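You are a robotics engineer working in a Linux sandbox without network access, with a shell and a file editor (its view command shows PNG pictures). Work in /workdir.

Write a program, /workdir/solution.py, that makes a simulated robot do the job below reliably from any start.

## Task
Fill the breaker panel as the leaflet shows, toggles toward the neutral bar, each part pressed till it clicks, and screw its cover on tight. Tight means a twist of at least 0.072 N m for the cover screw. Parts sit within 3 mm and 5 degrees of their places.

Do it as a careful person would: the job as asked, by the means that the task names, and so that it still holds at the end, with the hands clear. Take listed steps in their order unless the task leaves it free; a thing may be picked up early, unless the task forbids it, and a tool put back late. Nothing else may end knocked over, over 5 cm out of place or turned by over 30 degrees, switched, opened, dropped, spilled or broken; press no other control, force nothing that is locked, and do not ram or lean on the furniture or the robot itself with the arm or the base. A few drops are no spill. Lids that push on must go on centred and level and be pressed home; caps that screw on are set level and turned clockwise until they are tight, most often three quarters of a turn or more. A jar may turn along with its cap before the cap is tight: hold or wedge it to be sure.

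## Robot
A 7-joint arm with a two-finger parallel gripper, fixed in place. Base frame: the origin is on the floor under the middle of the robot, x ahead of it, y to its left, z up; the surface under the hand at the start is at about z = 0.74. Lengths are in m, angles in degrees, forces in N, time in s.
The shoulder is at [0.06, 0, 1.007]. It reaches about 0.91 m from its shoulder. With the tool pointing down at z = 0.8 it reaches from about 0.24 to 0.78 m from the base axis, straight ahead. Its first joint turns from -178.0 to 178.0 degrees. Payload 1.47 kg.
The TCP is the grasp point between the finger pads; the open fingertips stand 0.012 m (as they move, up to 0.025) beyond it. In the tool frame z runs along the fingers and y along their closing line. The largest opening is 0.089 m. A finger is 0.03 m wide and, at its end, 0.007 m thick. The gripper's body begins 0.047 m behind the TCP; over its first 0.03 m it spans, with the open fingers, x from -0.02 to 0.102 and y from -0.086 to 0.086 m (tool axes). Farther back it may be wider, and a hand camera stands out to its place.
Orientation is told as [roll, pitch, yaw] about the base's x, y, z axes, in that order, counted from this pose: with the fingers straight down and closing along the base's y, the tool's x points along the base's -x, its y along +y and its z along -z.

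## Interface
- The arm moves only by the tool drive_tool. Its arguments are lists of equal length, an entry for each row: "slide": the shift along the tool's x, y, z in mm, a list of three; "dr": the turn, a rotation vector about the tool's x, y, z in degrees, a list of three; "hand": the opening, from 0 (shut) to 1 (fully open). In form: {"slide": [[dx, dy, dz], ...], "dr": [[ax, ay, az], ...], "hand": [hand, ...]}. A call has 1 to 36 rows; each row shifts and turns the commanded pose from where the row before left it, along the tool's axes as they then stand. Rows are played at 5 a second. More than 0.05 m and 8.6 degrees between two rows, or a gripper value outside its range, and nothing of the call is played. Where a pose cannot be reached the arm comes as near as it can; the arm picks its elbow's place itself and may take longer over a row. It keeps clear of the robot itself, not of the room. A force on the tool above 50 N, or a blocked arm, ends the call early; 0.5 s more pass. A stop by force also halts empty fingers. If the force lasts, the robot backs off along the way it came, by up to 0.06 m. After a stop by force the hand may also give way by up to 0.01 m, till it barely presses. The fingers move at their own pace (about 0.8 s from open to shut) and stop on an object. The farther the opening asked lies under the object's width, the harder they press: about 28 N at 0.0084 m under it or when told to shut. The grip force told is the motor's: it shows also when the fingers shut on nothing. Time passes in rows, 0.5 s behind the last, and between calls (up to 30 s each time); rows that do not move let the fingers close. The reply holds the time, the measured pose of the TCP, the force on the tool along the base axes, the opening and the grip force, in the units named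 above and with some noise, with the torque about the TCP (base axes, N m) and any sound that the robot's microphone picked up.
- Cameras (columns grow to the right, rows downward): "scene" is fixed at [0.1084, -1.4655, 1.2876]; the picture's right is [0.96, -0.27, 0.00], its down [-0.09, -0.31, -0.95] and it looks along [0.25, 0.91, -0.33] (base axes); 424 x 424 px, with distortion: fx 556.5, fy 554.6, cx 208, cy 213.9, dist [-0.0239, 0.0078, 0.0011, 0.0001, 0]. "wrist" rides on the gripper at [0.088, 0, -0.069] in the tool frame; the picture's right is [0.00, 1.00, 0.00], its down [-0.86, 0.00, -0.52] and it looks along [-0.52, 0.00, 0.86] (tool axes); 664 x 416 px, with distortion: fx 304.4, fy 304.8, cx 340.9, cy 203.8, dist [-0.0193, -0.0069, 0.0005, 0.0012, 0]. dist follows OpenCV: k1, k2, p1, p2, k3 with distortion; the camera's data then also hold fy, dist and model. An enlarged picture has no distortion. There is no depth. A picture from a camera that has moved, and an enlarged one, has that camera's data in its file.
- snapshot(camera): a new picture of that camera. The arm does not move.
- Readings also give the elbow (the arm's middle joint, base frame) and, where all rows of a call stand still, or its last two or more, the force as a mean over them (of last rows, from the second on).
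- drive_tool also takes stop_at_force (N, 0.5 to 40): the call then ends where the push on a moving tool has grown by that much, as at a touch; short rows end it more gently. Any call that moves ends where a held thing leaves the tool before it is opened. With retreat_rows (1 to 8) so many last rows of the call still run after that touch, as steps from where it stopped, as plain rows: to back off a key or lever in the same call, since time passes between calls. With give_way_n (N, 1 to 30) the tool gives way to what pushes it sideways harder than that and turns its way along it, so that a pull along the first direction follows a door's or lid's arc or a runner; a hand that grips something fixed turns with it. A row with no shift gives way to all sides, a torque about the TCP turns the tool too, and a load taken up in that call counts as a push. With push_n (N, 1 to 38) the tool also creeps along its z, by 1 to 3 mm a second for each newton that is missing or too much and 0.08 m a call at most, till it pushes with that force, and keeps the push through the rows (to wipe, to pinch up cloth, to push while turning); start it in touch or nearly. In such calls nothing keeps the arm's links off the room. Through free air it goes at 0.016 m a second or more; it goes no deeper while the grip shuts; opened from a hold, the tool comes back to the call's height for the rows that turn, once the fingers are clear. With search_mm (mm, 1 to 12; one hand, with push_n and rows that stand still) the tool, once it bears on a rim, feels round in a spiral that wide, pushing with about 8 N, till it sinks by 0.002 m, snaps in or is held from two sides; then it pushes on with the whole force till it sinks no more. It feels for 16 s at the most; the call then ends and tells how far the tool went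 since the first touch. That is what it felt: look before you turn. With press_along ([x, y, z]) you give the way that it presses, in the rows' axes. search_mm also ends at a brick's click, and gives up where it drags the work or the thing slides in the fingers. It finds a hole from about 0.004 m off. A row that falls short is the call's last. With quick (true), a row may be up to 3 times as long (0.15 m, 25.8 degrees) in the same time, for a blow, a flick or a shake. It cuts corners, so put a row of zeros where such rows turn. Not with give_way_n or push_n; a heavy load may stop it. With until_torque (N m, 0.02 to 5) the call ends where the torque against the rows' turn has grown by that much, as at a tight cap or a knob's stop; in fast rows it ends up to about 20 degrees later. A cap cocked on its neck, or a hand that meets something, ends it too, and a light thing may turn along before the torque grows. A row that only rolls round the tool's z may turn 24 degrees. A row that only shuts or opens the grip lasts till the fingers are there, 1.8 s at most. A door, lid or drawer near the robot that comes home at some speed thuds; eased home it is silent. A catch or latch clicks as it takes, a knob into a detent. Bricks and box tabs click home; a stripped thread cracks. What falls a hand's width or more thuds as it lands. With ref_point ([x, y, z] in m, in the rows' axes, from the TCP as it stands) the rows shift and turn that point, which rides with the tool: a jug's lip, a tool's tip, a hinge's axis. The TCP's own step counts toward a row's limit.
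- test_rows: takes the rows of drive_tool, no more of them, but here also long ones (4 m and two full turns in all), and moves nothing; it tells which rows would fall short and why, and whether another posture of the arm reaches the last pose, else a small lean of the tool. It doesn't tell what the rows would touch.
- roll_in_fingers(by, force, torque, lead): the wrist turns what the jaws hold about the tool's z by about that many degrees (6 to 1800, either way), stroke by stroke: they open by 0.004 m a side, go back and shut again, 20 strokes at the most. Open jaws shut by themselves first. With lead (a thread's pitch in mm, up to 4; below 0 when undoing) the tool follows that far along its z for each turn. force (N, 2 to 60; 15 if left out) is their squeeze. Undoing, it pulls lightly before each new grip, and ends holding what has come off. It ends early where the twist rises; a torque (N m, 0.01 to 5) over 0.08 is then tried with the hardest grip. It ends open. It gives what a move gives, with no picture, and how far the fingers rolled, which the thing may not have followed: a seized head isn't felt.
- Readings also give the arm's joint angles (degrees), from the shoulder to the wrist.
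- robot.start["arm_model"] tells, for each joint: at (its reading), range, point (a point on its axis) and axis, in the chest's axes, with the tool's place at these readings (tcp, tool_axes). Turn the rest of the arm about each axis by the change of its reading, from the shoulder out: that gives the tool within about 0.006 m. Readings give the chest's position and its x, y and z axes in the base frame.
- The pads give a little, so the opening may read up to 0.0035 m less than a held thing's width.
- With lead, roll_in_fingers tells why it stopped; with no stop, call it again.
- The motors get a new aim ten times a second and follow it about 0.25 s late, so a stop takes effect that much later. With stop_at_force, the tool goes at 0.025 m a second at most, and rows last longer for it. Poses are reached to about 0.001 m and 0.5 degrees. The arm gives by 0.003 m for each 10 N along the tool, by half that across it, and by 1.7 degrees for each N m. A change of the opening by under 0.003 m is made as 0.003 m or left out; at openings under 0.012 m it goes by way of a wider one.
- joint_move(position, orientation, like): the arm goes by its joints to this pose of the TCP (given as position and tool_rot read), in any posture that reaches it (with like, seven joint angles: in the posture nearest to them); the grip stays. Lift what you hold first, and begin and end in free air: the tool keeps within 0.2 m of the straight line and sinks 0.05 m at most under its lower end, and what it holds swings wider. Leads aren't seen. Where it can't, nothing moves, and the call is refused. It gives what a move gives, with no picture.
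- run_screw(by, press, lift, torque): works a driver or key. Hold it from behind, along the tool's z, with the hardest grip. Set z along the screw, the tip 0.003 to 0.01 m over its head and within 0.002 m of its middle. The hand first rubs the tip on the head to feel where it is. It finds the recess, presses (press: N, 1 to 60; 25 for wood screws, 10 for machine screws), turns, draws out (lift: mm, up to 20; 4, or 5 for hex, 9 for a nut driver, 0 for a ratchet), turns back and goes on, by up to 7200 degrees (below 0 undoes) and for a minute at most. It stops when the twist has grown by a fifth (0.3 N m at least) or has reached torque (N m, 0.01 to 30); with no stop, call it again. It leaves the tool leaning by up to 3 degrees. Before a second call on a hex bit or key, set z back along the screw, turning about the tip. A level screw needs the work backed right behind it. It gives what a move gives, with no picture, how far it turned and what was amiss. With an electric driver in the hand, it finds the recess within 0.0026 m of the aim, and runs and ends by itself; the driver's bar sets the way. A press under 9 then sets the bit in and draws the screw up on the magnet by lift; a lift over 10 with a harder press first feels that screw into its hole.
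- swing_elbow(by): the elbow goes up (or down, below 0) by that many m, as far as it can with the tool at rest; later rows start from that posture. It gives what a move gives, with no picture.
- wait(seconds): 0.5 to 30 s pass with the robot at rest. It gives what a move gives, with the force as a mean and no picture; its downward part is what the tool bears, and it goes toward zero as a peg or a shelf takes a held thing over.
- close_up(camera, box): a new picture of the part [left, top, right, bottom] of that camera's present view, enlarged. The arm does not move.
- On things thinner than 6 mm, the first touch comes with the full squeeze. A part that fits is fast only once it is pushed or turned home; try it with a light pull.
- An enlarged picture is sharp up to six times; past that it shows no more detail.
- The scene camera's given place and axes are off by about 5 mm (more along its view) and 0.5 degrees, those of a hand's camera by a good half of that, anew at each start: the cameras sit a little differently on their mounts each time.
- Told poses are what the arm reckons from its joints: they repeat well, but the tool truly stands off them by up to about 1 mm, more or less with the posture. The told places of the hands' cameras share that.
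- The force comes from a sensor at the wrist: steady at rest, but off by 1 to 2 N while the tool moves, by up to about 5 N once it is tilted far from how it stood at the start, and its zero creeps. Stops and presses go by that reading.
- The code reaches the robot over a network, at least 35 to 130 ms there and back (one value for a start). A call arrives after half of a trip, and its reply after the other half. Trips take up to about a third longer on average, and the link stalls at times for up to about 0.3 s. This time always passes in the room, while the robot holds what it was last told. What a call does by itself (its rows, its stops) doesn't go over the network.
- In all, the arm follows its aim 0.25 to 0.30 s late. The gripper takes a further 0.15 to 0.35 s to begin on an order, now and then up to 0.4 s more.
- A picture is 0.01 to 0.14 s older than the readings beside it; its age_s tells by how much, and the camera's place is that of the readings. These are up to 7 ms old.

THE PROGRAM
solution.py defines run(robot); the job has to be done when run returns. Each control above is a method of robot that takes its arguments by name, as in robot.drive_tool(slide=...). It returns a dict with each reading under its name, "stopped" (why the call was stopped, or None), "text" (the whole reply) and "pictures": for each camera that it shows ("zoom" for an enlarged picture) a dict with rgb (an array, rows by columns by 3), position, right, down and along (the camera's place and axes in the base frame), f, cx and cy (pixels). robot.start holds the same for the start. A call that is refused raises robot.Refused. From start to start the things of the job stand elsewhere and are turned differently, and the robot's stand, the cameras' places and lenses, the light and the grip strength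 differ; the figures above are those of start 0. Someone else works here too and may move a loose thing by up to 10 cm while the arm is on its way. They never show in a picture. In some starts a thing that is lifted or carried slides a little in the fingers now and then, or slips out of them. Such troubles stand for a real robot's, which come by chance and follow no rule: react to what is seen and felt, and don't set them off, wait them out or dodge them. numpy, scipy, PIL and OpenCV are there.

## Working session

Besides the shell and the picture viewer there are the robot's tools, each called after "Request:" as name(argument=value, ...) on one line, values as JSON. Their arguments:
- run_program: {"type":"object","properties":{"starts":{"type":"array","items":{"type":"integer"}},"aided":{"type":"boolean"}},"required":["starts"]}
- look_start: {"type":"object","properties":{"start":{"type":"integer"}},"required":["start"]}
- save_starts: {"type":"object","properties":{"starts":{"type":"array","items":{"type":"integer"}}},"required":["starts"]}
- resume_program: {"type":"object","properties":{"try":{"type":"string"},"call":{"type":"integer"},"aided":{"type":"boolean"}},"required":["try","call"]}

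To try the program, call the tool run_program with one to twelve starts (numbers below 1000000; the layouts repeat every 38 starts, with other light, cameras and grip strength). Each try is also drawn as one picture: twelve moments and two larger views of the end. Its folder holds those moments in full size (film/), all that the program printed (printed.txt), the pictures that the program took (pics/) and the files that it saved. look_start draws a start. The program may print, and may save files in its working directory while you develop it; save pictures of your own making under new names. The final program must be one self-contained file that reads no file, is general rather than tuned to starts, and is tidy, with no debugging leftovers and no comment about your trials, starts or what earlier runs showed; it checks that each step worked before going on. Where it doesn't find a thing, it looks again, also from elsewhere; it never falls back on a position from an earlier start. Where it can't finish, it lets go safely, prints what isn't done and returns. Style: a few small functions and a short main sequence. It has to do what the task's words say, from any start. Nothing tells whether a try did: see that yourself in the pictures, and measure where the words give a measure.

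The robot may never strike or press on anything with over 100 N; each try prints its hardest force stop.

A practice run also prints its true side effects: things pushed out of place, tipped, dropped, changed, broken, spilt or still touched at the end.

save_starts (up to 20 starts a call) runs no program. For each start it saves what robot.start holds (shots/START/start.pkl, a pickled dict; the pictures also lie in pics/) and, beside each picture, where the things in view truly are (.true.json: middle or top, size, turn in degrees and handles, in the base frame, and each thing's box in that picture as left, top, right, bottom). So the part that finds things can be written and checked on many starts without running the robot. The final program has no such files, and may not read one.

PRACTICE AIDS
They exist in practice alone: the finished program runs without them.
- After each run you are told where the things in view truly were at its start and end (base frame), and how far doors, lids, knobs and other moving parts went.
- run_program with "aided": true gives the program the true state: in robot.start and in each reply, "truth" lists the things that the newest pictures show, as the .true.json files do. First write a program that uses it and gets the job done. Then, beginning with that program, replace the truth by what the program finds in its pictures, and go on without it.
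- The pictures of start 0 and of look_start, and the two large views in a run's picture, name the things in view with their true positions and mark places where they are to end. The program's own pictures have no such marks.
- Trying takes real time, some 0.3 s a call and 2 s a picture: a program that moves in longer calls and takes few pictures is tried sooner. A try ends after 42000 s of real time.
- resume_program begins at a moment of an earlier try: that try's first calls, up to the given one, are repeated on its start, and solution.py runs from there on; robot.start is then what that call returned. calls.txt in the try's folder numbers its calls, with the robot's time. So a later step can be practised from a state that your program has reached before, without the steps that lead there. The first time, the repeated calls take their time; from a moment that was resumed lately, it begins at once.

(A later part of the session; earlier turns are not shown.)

```bash
cd /workdir && cat src/b_shapes.py && cat dev/t_81.py && cat dev/debug.py
```

```text
# ---------------------------------------------------------------- shapes

def pieces(lines, length):
    """Cuts lines into pieces; gives their middles, half lengths as vectors and line numbers."""
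    way = lines[:, 1] - lines[:, 0]
    count = np.ceil(np.linalg.norm(way, axis=1) / length).astype(int)
    line = np.repeat(np.arange(len(lines)), count)
    part = (np.concatenate([np.arange(n) for n in count]) + 0.5) / count[line]
    return lines[line, 0] + way[line] * part[:, None], way[line] / count[line, None] / 2, line


class Solid:
    """A convex body with its face planes and its edges."""

    def __init__(self, corners, dark=False):
        self.corners, self.dark = np.array(corners, float), dark
        hull = ConvexHull(self.corners)
        self.planes = np.unique(hull.equations.round(5), axis=0)
        self.faces, self.outward = self.corners[hull.simplices], hull.equations[:, :3]
        ends, normals = [], []
        for i, neighbours in enumerate(hull.neighbors):
            for k, j in enumerate(neighbours):
                if j > i and hull.equations[i, :3] @ hull.equations[j, :3] < 0.9999:
                    ends.append(self.corners[np.delete(hull.simplices[i], k)])
                    normals.append(hull.equations[[i, j], :3])
        self.ends, self.normals = np.array(ends), np.array(normals)
        spacing = 6 if np.ptp(self.corners, axis=0).max() > 31 else 2.5
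        self.points = np.vstack([self.corners, pieces(self.ends, spacing)[0]])


class Shape:
    """Solids, and the lines to look for if these are not the solids' own edges."""

    def __init__(self, solids, lines=None):
        self.solids, self.lines = solids, None if lines is None else np.array(lines, float)
        self.corners = np.vstack([s.corners for s in solids])
        self.middle = (self.corners.min(0) + self.corners.max(0)) / 2
        self.radius = np.linalg.norm(self.corners - self.middle, axis=1).max()
        self.planes = np.vstack([s.planes for s in solids])
        self.firsts = np.cumsum([0] + [len(s.planes) for s in solids[:-1]])
        self.ends = np.vstack([s.ends for s in solids])
        self.normals = np.vstack([s.normals for s in solids])
        self.points = np.vstack([s.points for s in solids])

    def distance(self, points):
        """How far each point lies outside, at least."""
        heights = points @ self.planes[:, :3].T + self.planes[:, 3]
        return np.maximum.reduceat(heights, self.firsts, axis=1).min(1)

    def screen(self, points, eye):
        """At what share of its way to the eye each point gets past this shape; 0 if that is not in the way."""
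        height = points @ self.planes[:, :3].T + self.planes[:, 3] + 0.25
        rise = (eye - points) @ self.planes[:, :3].T + 1e-9
        enter = np.maximum.reduceat(np.where(rise < 0, -height / rise, 0), self.firsts, axis=1)
        leave = np.minimum.reduceat(np.where(rise > 0, -height / rise, 1), self.firsts, axis=1)
        return np.where(np.maximum(enter, 0) < np.minimum(leave, 1), leave, 0).max(1)

    def skin(self):
        """Places spread evenly over the surface, from the middle; their normals, and which of them are dark."""
        rng = np.random.default_rng(0)
        faces = np.vstack([s.faces for s in self.solids])
        normals = np.vstack([s.outward for s in self.solids])
        dark = np.concatenate([[s.dark] * len(s.faces) for s in self.solids])
        areas = np.linalg.norm(np.cross(faces[:, 1] - faces[:, 0], faces[:, 2] - faces[:, 0]), axis=1).cumsum()
        face = np.searchsorted(areas, np.linspace(0, areas[-1], 400))
        places = np.einsum("pc,pck->pk", rng.dirichlet([1, 1, 1], len(face)), faces[face])
        bare = self.distance(places + normals[face]) > 0.2
        return places[bare] - self.middle, normals[face][bare], dark[face][bare].astype(int)

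    def outline(self, eye):
        """The lines that show from the eye: creases and contours."""
        if self.lines is not None:
            return self.lines
        facing = np.einsum("efk,ek->ef", self.normals, eye - self.ends[:, 0]) > 0
        crease = (self.normals[:, 0] * self.normals[:, 1]).sum(1) < 0.9
        return self.ends[(facing[:, 0] != facing[:, 1]) | (facing[:, 0] & crease)]


def cuboid(x, y, z, dark=False):
    """Each extent is a pair of limits, or one number for as much to either side."""
    return Solid(list(itertools.product(*[(-e, e) if np.isscalar(e) else e for e in (x, y, z)])), dark)


def ring(radius, z, x=0.0, y=0.0, n=16):
    angles = np.arange(n) * 2 * np.pi / n
    return np.c_[x + radius * np.cos(angles), y + radius * np.sin(angles), np.full(n, z)]


def lathe(*profile, n=16):
    return Solid(np.vstack([ring(radius, z, n=n) for radius, z in profile]))


def loop(corners):
    return list(zip(corners, np.roll(corners, 1, axis=0)))


def rectangle(x, y, z):
    return np.array([[x[0], y[0], z], [x[1], y[0], z], [x[1], y[1], z], [x[0], y[1], z]], float)


# The panel's frame lies on the table under the middle socket: x away from the neutral bar, y along the row.
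LEAFLET_ORDER = ("blue", "red", "green", "white", "red", "blue", "red")
SLOTS = 25.4 * np.arange(3, -4, -1)
FLOOR, SOCKET, RIM, LID, POST, TROUGH = 4.7, 6.5, 52.0, 55.0, 109.0, -78.0
CONTACTS = [rectangle((-15, 15), (y - 6, y + 6), SOCKET) for y in SLOTS]
PANEL = Shape(
    [cuboid((-120, -117), 125, (0, RIM)), cuboid((67, 70), 125, (0, RIM)),
     cuboid((-120, 70), (122, 125), (0, RIM)), cuboid((-120, 70), (-125, -122), (0, RIM)),
     cuboid(11, (98, 122), (0, RIM)), cuboid(11, (-122, -98), (0, RIM)),
     cuboid((-120, 70), 125, (0, FLOOR)), cuboid(32, 88.5, (0, SOCKET - 0.1)),
     cuboid((30.2, 32), 88.5, (0, 12.8)), cuboid((-32, -30.2), 88.5, (0, 12.8)),
     *[cuboid(32, np.clip((y - 2, y + 2), -88.5, 88.5), (0, 12.8)) for y in 25.4 * np.arange(-3.5, 4)],
     cuboid((TROUGH - 9.5, TROUGH + 9.5), 53, (0, 25.4)),
     cuboid((-36, -14), (125, 146), (0, 12)), cuboid((-36, -14), (-146, -125), (0, 12))],
    [line for corners in CONTACTS + [rectangle((-11, 11), (y - 11, y + 11), RIM) for y in (POST, -POST)]
     for line in loop(corners)])

# The cover's frame is the panel's when it is on, lifted to the rim.
LABELS = [rectangle((27.5, 44), (y - 10.7, y + 10.7), 3.1) for y in SLOTS]
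HANDLE = -37.0
COVER = Shape(
    [cuboid((-120, -20), 125, (0, 3)), cuboid((20, 70), 125, (0, 3)),
     cuboid(20, (89.7, 125), (0, 3)), cuboid(20, (-125, -89.7), (0, 3)),
     cuboid((HANDLE - 6, HANDLE + 6), 24, (3, 21), dark=True)],
    [line for corners in LABELS + [rectangle((-119.7, 70), (-124.8, 124.8), 3),
                                   rectangle((-20, 20), (-89.7, 89.7), 3)]
     for line in loop(corners)])

# A breaker stands on its frame's origin as in the panel, its toggle toward -x.
BLANK = Shape([cuboid(29.5, 9.3, (0, 6.3), dark=True), cuboid(35.6, 11.9, (6.3, 30), dark=True),
               cuboid(35.6, 11.9, (30, 44.9)),
               Solid(np.vstack([rectangle((-x, x), (-y, y), z)
                                for x, y, z in ((19, 12.25, 44.9), (19, 12.25, 59.5), (17.5, 10.75, 61))]))])
BREAKER = Shape(BLANK.solids + [Solid([[x + lean, y, z] for x in (-8.3, -2.3) for y in (-5.6, 5.6)
                                       for lean, z in ((0, 61), (-4.1, 70.8))], dark=True)])
ROW = Shape([Solid(at(shift(0, y, SOCKET), solid.corners)) for colour, y in zip(LEAFLET_ORDER, SLOTS)
             for solid in (BLANK if colour == "white" else BREAKER).solids[1:]])
BAR = Shape([cuboid(6, 50, 8)] + [Solid(np.vstack([ring(2.7, z, y=y, n=8) for z in (8, 11)]))
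                                  for y in 12.0 * np.arange(-3.5, 4)])
# A screw's frame lies in the middle of its head, the shank along -z.
SCREW = Shape([lathe((4.5, -2), (4.5, 0.8), (3.5, 2)), lathe((1.6, -16), (2.4, -15.2), (2.4, -2))])
LEAFLET = Shape([Solid([[x, y, z] for y in (-210, 210) for x, z in ((0, 0), (153, 265), (158, 265), (193, 0))])],
                loop(np.array([[0, -210, 1], [0, 210, 1], [153, 210, 265], [153, -210, 265]])))

Kind = collections.namedtuple("Kind", "shape colour rests")
UPRIGHT, ON_SIDE, LYING, ON_HEAD = [np.eye(4)], [turn(x=90), turn(x=-90)], turn(y=80), turn(y=180)
KINDS = {"leaflet": Kind(LEAFLET, "white", UPRIGHT), "cover": Kind(COVER, "white", UPRIGHT),
         **{colour: Kind(BREAKER, colour, UPRIGHT + ON_SIDE) for colour in ("red", "blue", "green")},
         "white": Kind(BLANK, "white", UPRIGHT + ON_SIDE),
         "bar": Kind(BAR, "white", [turn(y=roll) for roll in (0, 90, -90, 180)]),
         "screw": Kind(SCREW, "white", [LYING])}
WRIST = Shape([lathe((30, -55), (55, -25), (55, 25), (30, 55), n=6)])


@functools.lru_cache(maxsize=None)
def hand_shape(opening):
    """The gripper with its camera and the last link, in the tool frame."""
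    half, tip = opening / 2, tip_reach(opening)
    solids = [Solid([[x * s, y, z] for s in (1, -1) for y in (53, -53) for x, z in ((24, -43), (38, -150))]),
              cuboid((-58, -30), 20, (-122, -78)), lathe((45, -150), (45, -295), n=8),
              Solid([[x, y, z] for y in (14, -14) for x, z in ((74, -78), (95, -58), (108, -85), (35, -128))])]
    for s in (1, -1):
        knuckle = (half, tip - 53), (half + 32, tip - 53)
        links = (*knuckle, (half + 13, tip - 39)), (*knuckle, (56 + 0.74 * half, -33 - 0.66 * half), (50, -92))
        solids += [cuboid(15, sorted((s * half, s * (half + 7))), (tip - 10, tip)),
                   cuboid(15, sorted((s * half, s * (half + 13))), (tip - 50, tip - 10)),
                   *[Solid([[x, s * y, z] for x in (8, -8) for y, z in link]) for link in links]]
    return Shape(solids)


class Thing:
    """A shape at a pose; it is stray if it does not lie flat on the table."""

    def __init__(self, kind, shape, pose, stray=False):
        self.kind, self.shape, self.pose, self.stray = kind, shape, pose, stray

    @property
    def middle(self):
        return at(self.pose, self.shape.middle)

    @property
    def corners(self):
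        return at(self.pose, self.shape.corners)

    @property
    def lowest(self):
        return self.corners[:, 2].min()

    def moved(self, by):
        return Thing(self.kind, self.shape, by @ self.pose)

    def nudged(self, six, axes=np.eye(4)):
        """The thing shifted along the axes and turned about them at its middle."""
        pivot = shift(*self.middle - axes[:3, 3]) @ axes
        return self.moved(pivot @ motion(six) @ inv(pivot))

    def turned(self, angle):
        return self.nudged((0, 0, 0, 0, 0, angle))


def resting(kind, rest, place):
    """A thing that lies turned by rest, its middle over the place."""
    shape = KINDS[kind].shape
    lowest = np.r_[at(rest, shape.middle)[:2], at(rest, shape.corners)[:, 2].min()]
    return Thing(kind, shape, shift(*place - lowest) @ rest)


def hand_at(pose, opening):
    return Thing("hand", hand_shape(round(opening)), pose)


def hidden(points, eye, things):
    """Which of the points have one of the things between them and the eye."""
    screens = [thing.shape.screen(at(inv(thing.pose), points), at(inv(thing.pose), eye)) for thing in things]
    return sum(screens, np.zeros(len(points))) > 0


def clearance(mover, obstacles, enough=30.0, table=True):
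    """The least gap between a thing and the table or the obstacles, if it is less than enough."""
    points = at(mover.pose, mover.shape.points)
    least = min(enough, points[:, 2].min() - TABLE) if table else enough
    for other in obstacles:
        near = np.linalg.norm(points - other.middle, axis=1) < other.shape.radius + enough
        if near.any():
            least = min(least, other.shape.distance(at(inv(other.pose), points[near])).min(),
                        mover.shape.distance(at(inv(mover.pose) @ other.pose, other.shape.corners)).min())
    return least
exec(open('/workdir/dev/lib.py').read())
import types
D=pickle.load(open('runs/054_start123/views.pkl','rb')); d=[d for d in D if d['n']<=245][-1]
st=pickle.load(open('/workdir/shots/9/start.pkl','rb')); b=Bench(types.SimpleNamespace(start=st)); T=thaw(d['things']); b.fixed=T; b.panel=T[1]; a=b.arm
a.joints=np.radians([-93,34,28,179,-24,-77,-30.]); a.width=0; goal=np.radians([46,-26,3,128,-14,66,53.])
print('room',a.room(a.joints,T))
def jump(j): print('jump',np.degrees(j).round(),a.kinematics.forward(j)[0][:3,3].round(), [(a.kinematics.forward(q)[0][:3,3].round().tolist(),round(clearance(a.movers(a.kinematics.forward(q)[0])[0],T))) for q in np.linspace(a.joints,j,9)]); a.joints=j; return True
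a.jump=jump
print(a.swing(goal,T))

# ======== dev only
import pickle, time, sys, glob, traceback
class Rec:
    def __init__(s,r): s.r=r; s.start=r.start; s.Refused=r.Refused; s.n=0; s.clock=0; s.log=open('log.txt','w'); s.views=[]
    def __getattr__(s,name):
        f=getattr(s.r,name)
        def g(**k):
            try: r=f(**k)
            except s.Refused as e: s.log.write(f'   refused {name} {str(e)[:80]}\n'); raise
            if name=='test_rows':
                s.n+=1
                if 'every row is in reach' not in r: s.log.write(f'   test_rows {r["text"][18:30]} {r["text"].split("(")[1][:32]}\n')
                return r
            s.n+=1; s.clock=r.get('clock',s.clock); s.last=r
            if 'position' in r:
                ex=[l[:170 if 'limit' in l else 60] for l in r['text'].split('\n') if not l.startswith(('stops so far','hardest press','clock','position','tool_rot','force','mean force','moment','grip_','joint','elbow','chest'))]
                o={a:b for a,b in k.items() if a not in('slide','dr','hand','position','orientation','like')}
                s.log.write(f"  {s.n} {s.clock} {name[:5]}{len(k.get('hand',[]))} {o or ''} {np.round(np.multiply(r['position'],1000),1).tolist()} {r['tool_rot']} F{r.get('mean force',r['force'])} M{r['moment']} w{r['grip_width']*1000:.1f} J{[round(j) for j in r['joint angles']]} {ex or ''}\n"); s.log.flush()
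            return r
        return g
R=None
def log(*a):
    t=' '.join(str(np.round(x,2).tolist()) if isinstance(x,(np.ndarray,float,np.floating)) else str(x) for x in a); R.log.write(f'[{R.n} {R.clock}] {t}\n'); R.log.flush()
def six(T): return np.r_[T[:3,3],rotvec(T)].round(1)
_pic=Bench.picture
def picture(s,*a,**k):
    v=_pic(s,*a,**k); v.n=R.n; cv2.imwrite(f'v{R.n:04d}.png',v.rgb.astype(np.uint8)[:,:,::-1])
    R.views.append(dict(n=R.n,told=v.told,f=v.f,centre=v.centre,hand=v.hand.pose,w=s.arm.width,fix=s.fix.copy(),who='<'.join(f.name for f in traceback.extract_stack()[-2:-7:-1] if f.name not in('g','<listcomp>')),things=freeze(s.fixed+s.loose),load=freeze([s.arm.load] if s.arm.load else []),table=freeze([s.table] if s.table else []),fits=[]))
    pickle.dump(R.views,open('views.pkl','wb')); return v
Bench.picture=picture
def freeze(ts): return [(x.kind,x.pose.copy(),None if x.shape is PANEL or (x.kind in KINDS and x.shape is KINDS[x.kind].shape) else [o.corners for o in x.shape.solids]) for x in ts]
def thaw(ts): return [Thing(k,Shape([Solid(x) for x in c]) if c else PANEL if k=='panel' else KINDS[k].shape,P) for k,P,c in ts]
def fitlog(_fit):
  def fit(thing,views,slack,*a,**k):
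    P=thing.pose.copy(); q=_fit(thing,views,slack,*a,**k); who=sys._getframe(1).f_code.co_name
    if who not in('spot','fallen','calibrate','leaflet_in','refit','screw_near'):
        A=k.get('axes'); A=np.eye(4) if A is None else A; C=shift(*at(P,thing.shape.middle)); C[:3,:3]=A[:3,:3]
        log('fit',who,thing.kind,'q',float(q),six(inv(C)@thing.pose@inv(P)@C)); R.views[-1]['fits'].append(('row' if thing.shape is ROW else thing.kind,P,thing.pose.copy(),q)); pickle.dump(R.views,open('views.pkl','wb'))
    return q
  return fit
fit=fitlog(fit); refit=fitlog(refit)
_glide=Arm.glide
def glide(s,*a):
    t=time.process_time(); r=_glide(s,*a); log('glide',r,'cpu',time.process_time()-t); return r
Arm.glide=glide
def traced(name):
    f=globals()[name]
    def g(*a,**k):
        t=time.process_time()
        try: r=f(*a,**k)
        except Trouble as e: log(name,'TROUBLE',e); raise
        if name=='next_move': log(name,a[1].kind,a[1].middle.round(),'w',r[0].width,'play',r[0].play,'flaw',r[0].flaw,'slant',slant(a[1].pose@r[0].pose),*(('->',slant(r[1].pose@r[0].pose),r[1].middle.round()) if r[1] else ()),'cpu',time.process_time()-t)
        elif name=='locate': log(name,r.kind,r.middle.round(1),'up',r.pose[2,:3].round(1),'stray'*r.stray)
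        elif name=='fallen': log(name,a[2],*((r.middle.round(),r.pose[2,:3].round(1),edge_quality(a[0],r,a[3])) if r else [None]),'cpu',time.process_time()-t)
        elif name=='screws_on': log(name,[at(inv(a[2].pose),x.middle).round().tolist() for x in r])
        elif name=='screw_near': log(name,*((at(inv(a[2].pose),r.pose[:3,3]),r.pose[2,2],edge_quality(a[0],r,a[3])) if r else [None]))
        elif name=='head_height': log(name,r)
        elif name=='sweep': log('swept cpu',time.process_time()-t)
        elif name=='press': log(name,r,'aim-off',(inv(a[1])@a[0].pose)[:3,3])
        elif name=='survey': log(name,[(x.kind,*x.middle[:2].round().astype(int).tolist()) for x in a[0].loose],'cpu',time.process_time()-t)
        elif name=='calibrate': log(name,r,six(a[0].pose))
        return r
    globals()[name]=g
for name in ('next_move','locate','survey','calibrate','take','put','press_home','recover','fit_cover','set_screw','tighten','fallen','screws_on','screw_near','press','clear_box','sweep','head_height'): traced(name)
def checkpoint(b,tag):
    pickle.dump(dict(n=R.n,fix=b.fix,mounts=b.mounts,mount=b.mount,lens={k:v for k,v in b.lens.items()},fixed=freeze(b.fixed),loose=freeze(b.loose),table=freeze([b.table]),wanted=b.wanted,aim=b.arm.aim,opening=b.arm.opening,pose=b.arm.pose,kin=b.arm.kinematics.__dict__,last={k:v for k,v in R.last.items() if k!='pictures'},arm={k:getattr(b.arm,k) for k in('pose','width','joints','force','moment','stopped','text')}),open(f'ck_{tag}.pkl','wb')); log('CHECKPOINT',tag)
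def restore(robot,path):
    d=pickle.load(open(path,'rb')); b=Bench.__new__(Bench); a=b.arm=Arm.__new__(Arm); a.robot=b.robot=robot; a.kinematics=Kinematics.__new__(Kinematics); a.kinematics.__dict__=d['kin']; a.load=None
    a.__dict__.update(d['arm']); a.aim=d['aim']; a.opening=d['opening']; b.fix=d['fix']; b.mounts=d.get('mounts',[d['mount']]); b.lens=d['lens']; b.fixed=thaw(d['fixed']); b.loose=thaw(d['loose']); b.table=thaw(d['table'])[0]; b.panel=b.fixed[1]; b.wanted=d['wanted']; b.surveys=1; R.n=d['n']
    return b
```

```bash
cd /workdir && cat src/f_handling.py
```

```text
# ---------------------------------------------------------------- taking and putting down

PLAY, HOVER, STEEPEST = 12.0, 75.0, 77.0
Grip = collections.namedtuple("Grip", "pose width flaw play", defaults=[PLAY])
SIGHT = unit([-88, 0, 85])


def pinches(middle, across, width, depths, sides=(0,), angles=range(0, 360, 15), rolls=(0, 180), flaw=0):
    """Tool poses in a thing's frame that close across it; the first depth and the first side are the best."""
    axes = frame(middle, across, -UP if across[2] == 0 else [1, 0, 0])
    return [Grip(axes @ turn(y=angle) @ turn(z=roll) @ shift(side, 0, depth - tip_reach(width)), width,
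                 flaw + abs(depth - depths[0]) + abs(side - sides[0]) / 2)
            for depth, side, angle, roll in itertools.product(depths, sides, angles, rolls)]


# The grips by which the parts are fitted.
FITTING = {BAR: pinches([0, 0, 0], [1, 0, 0], 12, [0], angles=[0]),
           **dict.fromkeys([BREAKER, BLANK], pinches([0, 0, 53], [1, 0, 0], 38, [7], [5], angles=[0], rolls=[180])),
           COVER: pinches([HANDLE, 0, 12], [1, 0, 0], 12, [3], angles=[0]),
           SCREW: pinches([0, 0, 0], [0, 1, 0], 9, [3], [12.5], angles=[-80], rolls=[180])}


def is_sound(shape, grip):
    """Whether both pads bear on the thing, and nothing else of the hand comes near it."""
    hand, tip = hand_shape(grip.width + 6), tip_reach(grip.width)
    for side in (1 - grip.width / 2, grip.width / 2 - 1):
        pad = [[x, side, tip - back] for x in range(-14, 15, 2) for back in range(1, 30, 2)]
        if 4 * np.sum(shape.distance(at(grip.pose, pad)) < 0) < 45:
            return False
    return min(shape.distance(at(grip.pose, hand.points)).min(),
               hand.distance(at(inv(grip.pose), shape.points)).min()) > 1.4


def scoops(bench, screw, margin):
    """Grips of a lying screw with the fingertips just off what it lies on; it turns to fit as they shut."""
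    ends, reach = at(screw.pose, [[0, 0, 0], [0, 0, -15]]), tip_reach(9)
    tilts = [(pitch, 0) for pitch in range(-32, 33, 8)] + list(itertools.product((0, 16, -16), (12, -12)))
    for spin, (pitch, lean) in itertools.product(square_spins(bench), tilts):
        axes = shift(*ends[0]) @ turn(z=spin) @ DOWN @ turn(y=pitch) @ turn(x=lean)
        spread, askew = at(inv(axes) @ screw.pose, SCREW.corners)[:, 1], abs(axes[:3, 1] @ screw.pose[:3, 2])
        opening = round(np.ptp(spread) + 5)
        for side, rise in itertools.product(np.arange(-13.5, 14, 1.5), (0, 2, 5)):
            pose = axes @ shift(side, (spread.max() + spread.min()) / 2, -reach)
            pose = pose @ shift(z=(screw.lowest + rise - hand_at(pose, opening).lowest) / pose[2, 2])
            x, _, z = at(inv(pose), ends).T
            head, tip = np.minimum(15 - np.abs(x), reach - z)
            hold = min(head, tip + 2 if askew > 0.75 else 4, 4)
            if hold >= 1.5:
                flaw = 6 * (4 - hold) + 8 * askew + abs(lean) / 3 + abs(side) / 10 + bench.rng.uniform(0, 3)
                yield Grip(inv(screw.pose) @ shift(z=margin + 0.1) @ pose, 9, flaw, opening - 9)


def square_spins(bench):
    """Headings all round, among them those that are square to the panel."""
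    return heading(bench.panel.pose[:3, 0]) + np.arange(0, 360, 15)


@functools.lru_cache(maxsize=None)
def grips_for(shape):
    """All the ways to hold a thing of that shape."""
    if shape is COVER:
        grips = (pinches([HANDLE, 0, 12], [1, 0, 0], 12, (6, 2, -2, -5), (0, 8, -8))
                 + pinches([HANDLE, 0, 12], [0, 1, 0], 48, (6, 2, -2, -5), (0, 6, -6), flaw=10))
    elif shape is BAR:
        shape = Shape(BAR.solids[:1])
        grips = [grip._replace(flaw=grip.flaw + 20 * (grip.pose[1, :3] @ SIGHT) ** 8)
                 for y in (0, 15, -15, 30, -30) for across, width in (([1, 0, 0], 12), ([0, 0, 1], 16))
                 for grip in pinches([0, y, 0], across, width, (3, -1, -5, -9), flaw=abs(y) / 5)]
    else:
        grips = (pinches([0, 0, 26], [1, 0, 0], 72, (7, 2, -2, -6), (0, 7, -7))
                 + pinches([0, 0, 53], [1, 0, 0], 38, (6, 1, -3, -7), (0, 5, -5, 10, -10), flaw=15)
                 + pinches([12, 0, 30], [0, 0, 1], 60, (7, 2, -2, -6), (0, 6, -6, 12, -12), flaw=20))
        for x, z in ((0, 50), (22, 25), (-22, 25), (0, 15)):
            grips += pinches([x, 0, z], [0, 1, 0], 24, (8, 0), flaw=25)
    grips = [grip for grip in grips if is_sound(shape, grip)]
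    return grips + [grip._replace(flaw=grip.flaw + 30, play=6) for grip in grips]


def slant(pose):
    """How far the tool is tilted from straight down."""
    return np.degrees(np.arccos(np.clip(-pose[2, 2], -1, 1)))


def backed_off(pose):
    return pose @ shift(z=-HOVER)


def lifted(pose):
    return shift(z=HOVER) @ pose


def has_access(bench, place, grip, obstacles, margin):
    """Whether the hand can work by a grip on a thing at a place, with the ways to it from behind and above free."""
    pose, kinematics = place @ grip.pose, bench.arm.kinematics
    shut = hand_at(pose, grip.width)
    if shut.lowest < TABLE + 1.4 or clearance(shut, obstacles, margin, table=False) < margin:
        return False
    ways = between(backed_off(pose), pose, 19)[::-1] + between(pose, lifted(pose), 25)
    if any(clearance(hand_at(stop, grip.width + grip.play), obstacles, margin, table=False) < margin for stop in ways):
        return False
    joints = kinematics.posture(pose)
    return (joints is not None and clearance(kinematics.wrist(joints), obstacles) > 15
            and all(kinematics.follow(stop, joints) is not None
                    for stop in (backed_off(pose), lifted(pose), shift(z=-8) @ pose)))


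def usable(bench, thing, grips, rest, margin):
    """The grips, the best first, by which a thing can be taken as it lies and be put down as rest lies."""
    slants = np.array([[slant(lying.pose @ grip.pose) for lying in (thing, rest)] for grip in grips])
    whims = bench.rng.uniform(0, 6 * max(0, bench.setbacks - 1), len(grips))
    for n in np.argsort([grip.flaw for grip in grips] + (slants ** 2).sum(1) / 200 + whims):
        if (slants[n].max() < STEEPEST and hand_at(rest.pose @ grips[n].pose, grips[n].width).lowest > TABLE + 1.4
                and has_access(bench, thing.pose, grips[n], bench.obstacles(thing), margin)):
            yield grips[n]


def free_places(bench, thing):
    """Open places on the table: roomy, near, away from the table's edge and not beyond the panel, if may be."""
    places = Chart(shift(z=TABLE + 2), (150, 700), (-600, 600), 20).points.reshape(-1, 3)
    room = np.min([other.shape.distance(at(inv(other.pose), places)) for other in bench.obstacles(thing)], 0)
    edge = inset(bench.table, places)
    reach = np.linalg.norm((places - bench.arm.kinematics.points[0])[:, :2], axis=1)
    back = inv(bench.panel.pose)
    beyond = PANEL.screen(at(back, places), at(back, [*thing.middle[:2], TABLE + 2])) > 0
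    cost = (np.abs(reach - 450) / 6 + np.linalg.norm(places - thing.middle, axis=1) / 15
            - np.minimum(room, 90) - np.minimum(edge, 150) / 2 + 40 * beyond)
    cost[np.minimum(room, edge) < min(thing.shape.radius + 5, 105)] = np.inf
    for _ in range(8):
        if np.isfinite(cost.min()):
            place = places[cost.argmin()]
            cost[np.linalg.norm(places - place, axis=1) < 60] = np.inf
            yield place - 2 * UP


def stagings(bench, thing, grip, rest):
    """Where a thing held by a grip can be put down turned by rest."""
    others = bench.obstacles(thing)
    for place in free_places(bench, thing):
        outward = unit((place - bench.arm.kinematics.points[0]) * [1, 1, 0])
        staged = [resting(thing.kind, turn(z=angle) @ rest, place) for angle in range(0, 360, 30)]
        for goal in sorted(staged, key=lambda goal: -outward @ (goal.pose @ grip.pose)[:3, :3] @ [1, 0, 3]):
            if (clearance(goal, others, 5, table=False) >= 5 and inset(bench.table, goal.corners).min() > -10
                    and has_access(bench, goal.pose, grip._replace(play=PLAY), others, 10)):
                yield goal


def next_rests(thing):
    """How a thing is to be put down next on its way to standing upright."""
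    if thing.shape is BAR and abs(thing.pose[2, 1]) < 0.5 and thing.pose[2, 2] < 0.5:
        return ON_SIDE
    return UPRIGHT


def ways_on(bench, thing, margin):
    """Grips that bring a thing nearer to its place, each with the rest that follows (None for the place)."""
    if thing.stray and thing.shape is not COVER:
        return
    if thing.pose[2, 2] > 0.5 or thing.shape is SCREW:
        yield from ((grip, None) for grip in usable(bench, thing, FITTING[thing.shape], thing, margin))
        return
    yield from ways_over(bench, thing, next_rests(thing), margin)


def is_on_head(thing):
    return thing.shape is SCREW and thing.pose[2, 2] < -0.8


def settled(thing):
    """A thing as it will lie once it is let go."""
    if thing.shape is not SCREW:
        return thing
    return resting("screw", turn(z=heading(thing.pose[:3, 2])) @ LYING, [*thing.middle[:2], TABLE])


def ways_over(bench, thing, rests, margin):
    """The best few grips that take a thing over into each of the rests."""
    grips = list(scoops(bench, thing, margin)) if thing.shape is SCREW else grips_for(thing.shape)
    for rest in rests:
        after = resting(thing.kind, rest, TABLE * UP)
        for grip in itertools.islice(usable(bench, thing, grips, after, margin), 6):
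            yield grip, rest


def ways_out(bench, thing):
    """The best level shifts of a thing with their merits: not blocked, and ending in reach with room round it."""
    probes = np.vstack([ring(thing.shape.radius + more, z) for more, z in ((3, 1), (9, 1), (12, 8), (22, 8), (32, 8))])
    middle, obstacles = thing.middle, bench.obstacles(thing)

    def merit(way):
        block = min(clearance(thing.moved(shift(*way * k / 8 + 2 * UP)), obstacles, 0) for k in range(1, 9))
        room = np.sum(~hidden(middle + way + probes, middle + way, obstacles))
        return room + 8 * block - np.linalg.norm(way) / 10 - 0.7 * bench.arm.kinematics.beyond(middle + way)

    ways = np.vstack([ring(length, 0) for length in (10, 18, 30, 50, 80)])
    ways = ways[~hidden(middle + ways, middle, obstacles)]
    return sorted(zip(map(merit, ways), ways), key=lambda pair: -pair[0])[:20]


def sweeps(bench, thing):
    """Ways to move a thing with a fingertip behind it or on its top: merit, grip, shift and number of strokes."""
    centre = np.zeros(3) if thing.shape is SCREW else thing.shape.middle
    top = at(thing.pose, centre) + 200 * thing.shape.screen(centre[None], centre + 200 * thing.pose[2, :3])[0] * UP
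    corners, height = thing.corners - thing.middle, 13 if is_on_head(thing) else 1.6
    kinematics = bench.arm.kinematics
    far, outward = kinematics.beyond(thing.middle), unit((thing.middle - kinematics.points[0]) * [1, 1, 0])
    lean = turn(*min(45, far / 2.7) * cross(outward, UP))
    for (merit, way), spin, finger in itertools.product(ways_out(bench, thing), square_spins(bench), (0, 1, -1)):
        axes, ahead, width = lean @ turn(z=spin) @ DOWN, unit(way), 50 * abs(finger)
        half, along = np.array([15, 3.5 if finger else 7]), np.abs(ahead @ axes[:3, :2]) + 1e-6
        tool = shift(z=half @ np.abs(axes[2, :2])) @ axes @ shift(0, finger * (width / 2 + 3.5), -tip_reach(width))
        rear = ((corners + (corners[:, 2:] - corners[:, 2].min()) * lean[:3, 2] * [-1, -1, 0]) @ ahead).min()
        behind = [*thing.middle[:2], thing.lowest + height] + ahead * (rear - half @ along)
        for side, gap_left in itertools.product((0, 4, -4), (2, 0, -2)):
            pose = shift(*behind + side * cross(UP, ahead) - gap_left * ahead) @ tool
            yield merit + 8 + half[::-1] @ along - abs(side) + 2 * gap_left, Grip(pose, width, 0, 0), way, 1
        for back in range(-12, 13, 3):
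            pose = shift(*top - back * np.sign(ahead @ axes[:3, 0]) * axes[:3, 0]) @ tool
            yield merit + min((half + [back, 0]) / along) / 2 - 5, Grip(pose, width, 0, 0), way, 3


def rake(arm, pose, legs):
    """Lowers the fingertip toward a pose before each leg of a level way, and lifts it after the last."""
    if not arm.move(shift(z=10) @ pose, 5, stop_at_force=4):
        for leg in legs:
            arm.move(shift(z=pose[2, 3] - 4 - arm.aim[2, 3]) @ arm.aim, 1, stop_at_force=3)
            arm.move(shift(*leg) @ arm.aim, 3, stop_at_force=15)
    arm.move(shift(z=12) @ arm.aim)


def sweep(bench, thing):
    """Moves a thing that can't be gripped toward the open."""
    arm, others = bench.arm, bench.obstacles(thing)
    for _, grip, way, strokes in sorted(sweeps(bench, thing), key=lambda option: bench.rng.uniform(0, 5) - option[0]):
        if all(has_access(bench, shift(*way * share), grip, others, 1.0) for share in (0, 1, 0.7, 0.4, 0.2)):
            arm.grip(grip.width)
            bench.hover(grip.pose, lifted)
            for _ in range(strokes):
                rake(arm, grip.pose, [way - UP] if strokes > 1 else [5 * unit(way), way - 5 * unit(way)])
            arm.move(lifted(arm.aim), 10)
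            return


def next_move(bench, thing):
    """The grip to take a thing by, and where to put it down if it can't go to its place yet."""
    aside, margins = sorted(KINDS[thing.kind].rests, key=lambda rest: -rest[2, :3] @ thing.pose[2, :3]), (5, 1.2)
    if thing.shape is SCREW:
        aside, margins = [shift(*-thing.pose[:3, 3]) @ thing.pose], (2.4, 1.4) * (thing.stray or not is_on_head(thing))
    awkward = []
    for grip, rest in itertools.chain(ways_on(bench, thing, 5), ways_on(bench, thing, 1.5),
                                      *[ways_over(bench, thing, aside, margin) for margin in margins]):
        if rest is None:
            return grip, None
        for goal in itertools.islice(stagings(bench, thing, grip, rest), 24):
            with bench.without(thing):
                if any(ways_on(bench, settled(goal), 5)):
                    if bench.arm.could_glide(thing.pose @ grip.pose, goal.pose @ grip.pose):
                        return grip, goal
                    awkward.append((grip, goal))
    if awkward:
        return awkward[0]
    sweep(bench, thing)
    raise Trouble(f"the {thing.kind} part could not be gripped where it lay")


def locate(bench, known, kind):
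    """The handiest of the known parts of a kind, as it lies now."""
    if kind == "screw":
        known.sort(key=lambda thing: thing.stray)
    else:
        known = sorted(known, key=lambda t: np.linalg.norm(t.middle[:2]) - 1000 * t.pose[2, 2] - 3000 * t.stray)[:1]
    for old in known:
        thing = old if old.stray and kind != "screw" else inspect(bench, old)
        bench.loose.remove(old)
        if thing:
            doubles = [other for other in known if np.linalg.norm(other.middle - thing.middle) < 20]
            bench.loose = [other for other in bench.loose if other not in doubles] + [thing]
            return thing
    raise Trouble(f"no {kind} part is in sight")


def take(bench, thing, grip):
    """Checks a thing's place from just behind the grip, and grips it."""
    arm, others = bench.arm, bench.obstacles(thing)
    arm.grip(grip.width + grip.play)
    bench.hover(thing.pose @ grip.pose, backed_off)
    view = bench.picture(thing.middle, thing.shape.radius + 10)
    slack = 1.5 if thing.shape is SCREW else 4
    if not thing.stray and refit(thing, [view], (slack, slack, 0, 0, 0, 3), others) < 0.45:
        raise Trouble(f"the {thing.kind} part is not where it was")
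    pose = thing.pose @ grip.pose
    if arm.move(shift(z=2 * (thing.shape is SCREW)) @ pose, 5, stop_at_force=5):
        raise Trouble(f"something is in the way to the {thing.kind} part")
    if thing.shape is SCREW:
        arm.move(shift(z=-5) @ pose, 1, stop_at_force=2)
    arm.grip(0)
    scooped = thing.shape is SCREW and grip.flaw > 0
    if not (3.5 < arm.width < 19 if scooped else abs(arm.width - grip.width) < (5.5 if thing.stray else 3)):
        raise Trouble(f"the fingers missed the {thing.kind} part")
    bench.loose.remove(thing)
    arm.load, bench.taken_at = Thing(thing.kind, thing.shape, inv(grip.pose)), pose


def carry(bench, goal):
    """Takes the load over its goal."""
    arm = bench.arm
    pose = goal @ inv(arm.load.pose)
    if not arm.glide([pose, backed_off(pose)], bench.obstacles()):
        arm.move(lifted(arm.aim), 15)
        bench.hover(pose, lifted)


def check_load(bench):
    """Sees how the load sits in the fingers; gives that view."""
    arm = bench.arm
    view = bench.picture(at(arm.pose, arm.load.middle), arm.load.shape.radius + 25)
    held = arm.load.moved(view.hand.pose)
    slack = (0, 0.3, 2.1, 0, 2, 0) if held.shape is SCREW else (4, 1, 4, 0, 6, 0)
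    if refit(held, [view], slack, axes=view.hand.pose) < 0.55:
        raise Trouble(f"the {held.kind} part has shifted in the fingers")
    arm.load = held.moved(inv(view.hand.pose))
    return view


def release(bench, things, play=PLAY):
    """Opens the fingers, notes the load among the things, and backs off."""
    arm = bench.arm
    things.append(arm.load.moved(arm.pose))
    arm.load = None
    arm.grip(arm.width + play)
    if arm.move(backed_off(arm.aim), 15):
        arm.move(lifted(arm.aim), 10)
    return things[-1]


def put(bench, goal):
    """Sets the load down on the table."""
    arm = bench.arm
    carry(bench, goal.pose)
    if goal.shape is not SCREW:
        check_load(bench)
    pose = goal.pose @ inv(arm.load.pose)
    if arm.move(shift(z=18 if goal.shape is SCREW else 10) @ pose, 5, stop_at_force=5):
        raise Trouble(f"something is in the way of the {goal.kind} part")
    arm.move(shift(z=-3) @ pose, 1, stop_at_force=2.5)
    thing = release(bench, bench.loose)
    thing.pose = goal.pose
    return thing


def fetch(bench, kind):
    """Gets a part into the hand as it is to be fitted, by way of the table as often as that takes."""
    thing = locate(bench, [thing for thing in bench.loose if thing.kind == kind], kind)
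    for _ in range(5):
        grip, goal = next_move(bench, thing)
        take(bench, thing, grip)
        if goal is None:
            return
        unsure, thing = thing.stray or thing.shape is SCREW, put(bench, goal)
        if unsure:
            thing = locate(bench, [thing], kind)
    raise Trouble(f"the {kind} part does not come upright")


def recover(bench):
    """Puts a load back where it was taken, and gets the hand clear."""
    arm = bench.arm
    if arm.load:
        arm.move(lifted(arm.aim), 10)
        bench.hover(bench.taken_at, lifted)
        arm.move(shift(z=-3) @ bench.taken_at, 3, stop_at_force=3)
        release(bench, bench.loose)
    elif arm.pose[2, 3] < TABLE + 110:
        arm.grip(min(89, arm.width + PLAY))
        arm.move(backed_off(arm.aim), 10)
```

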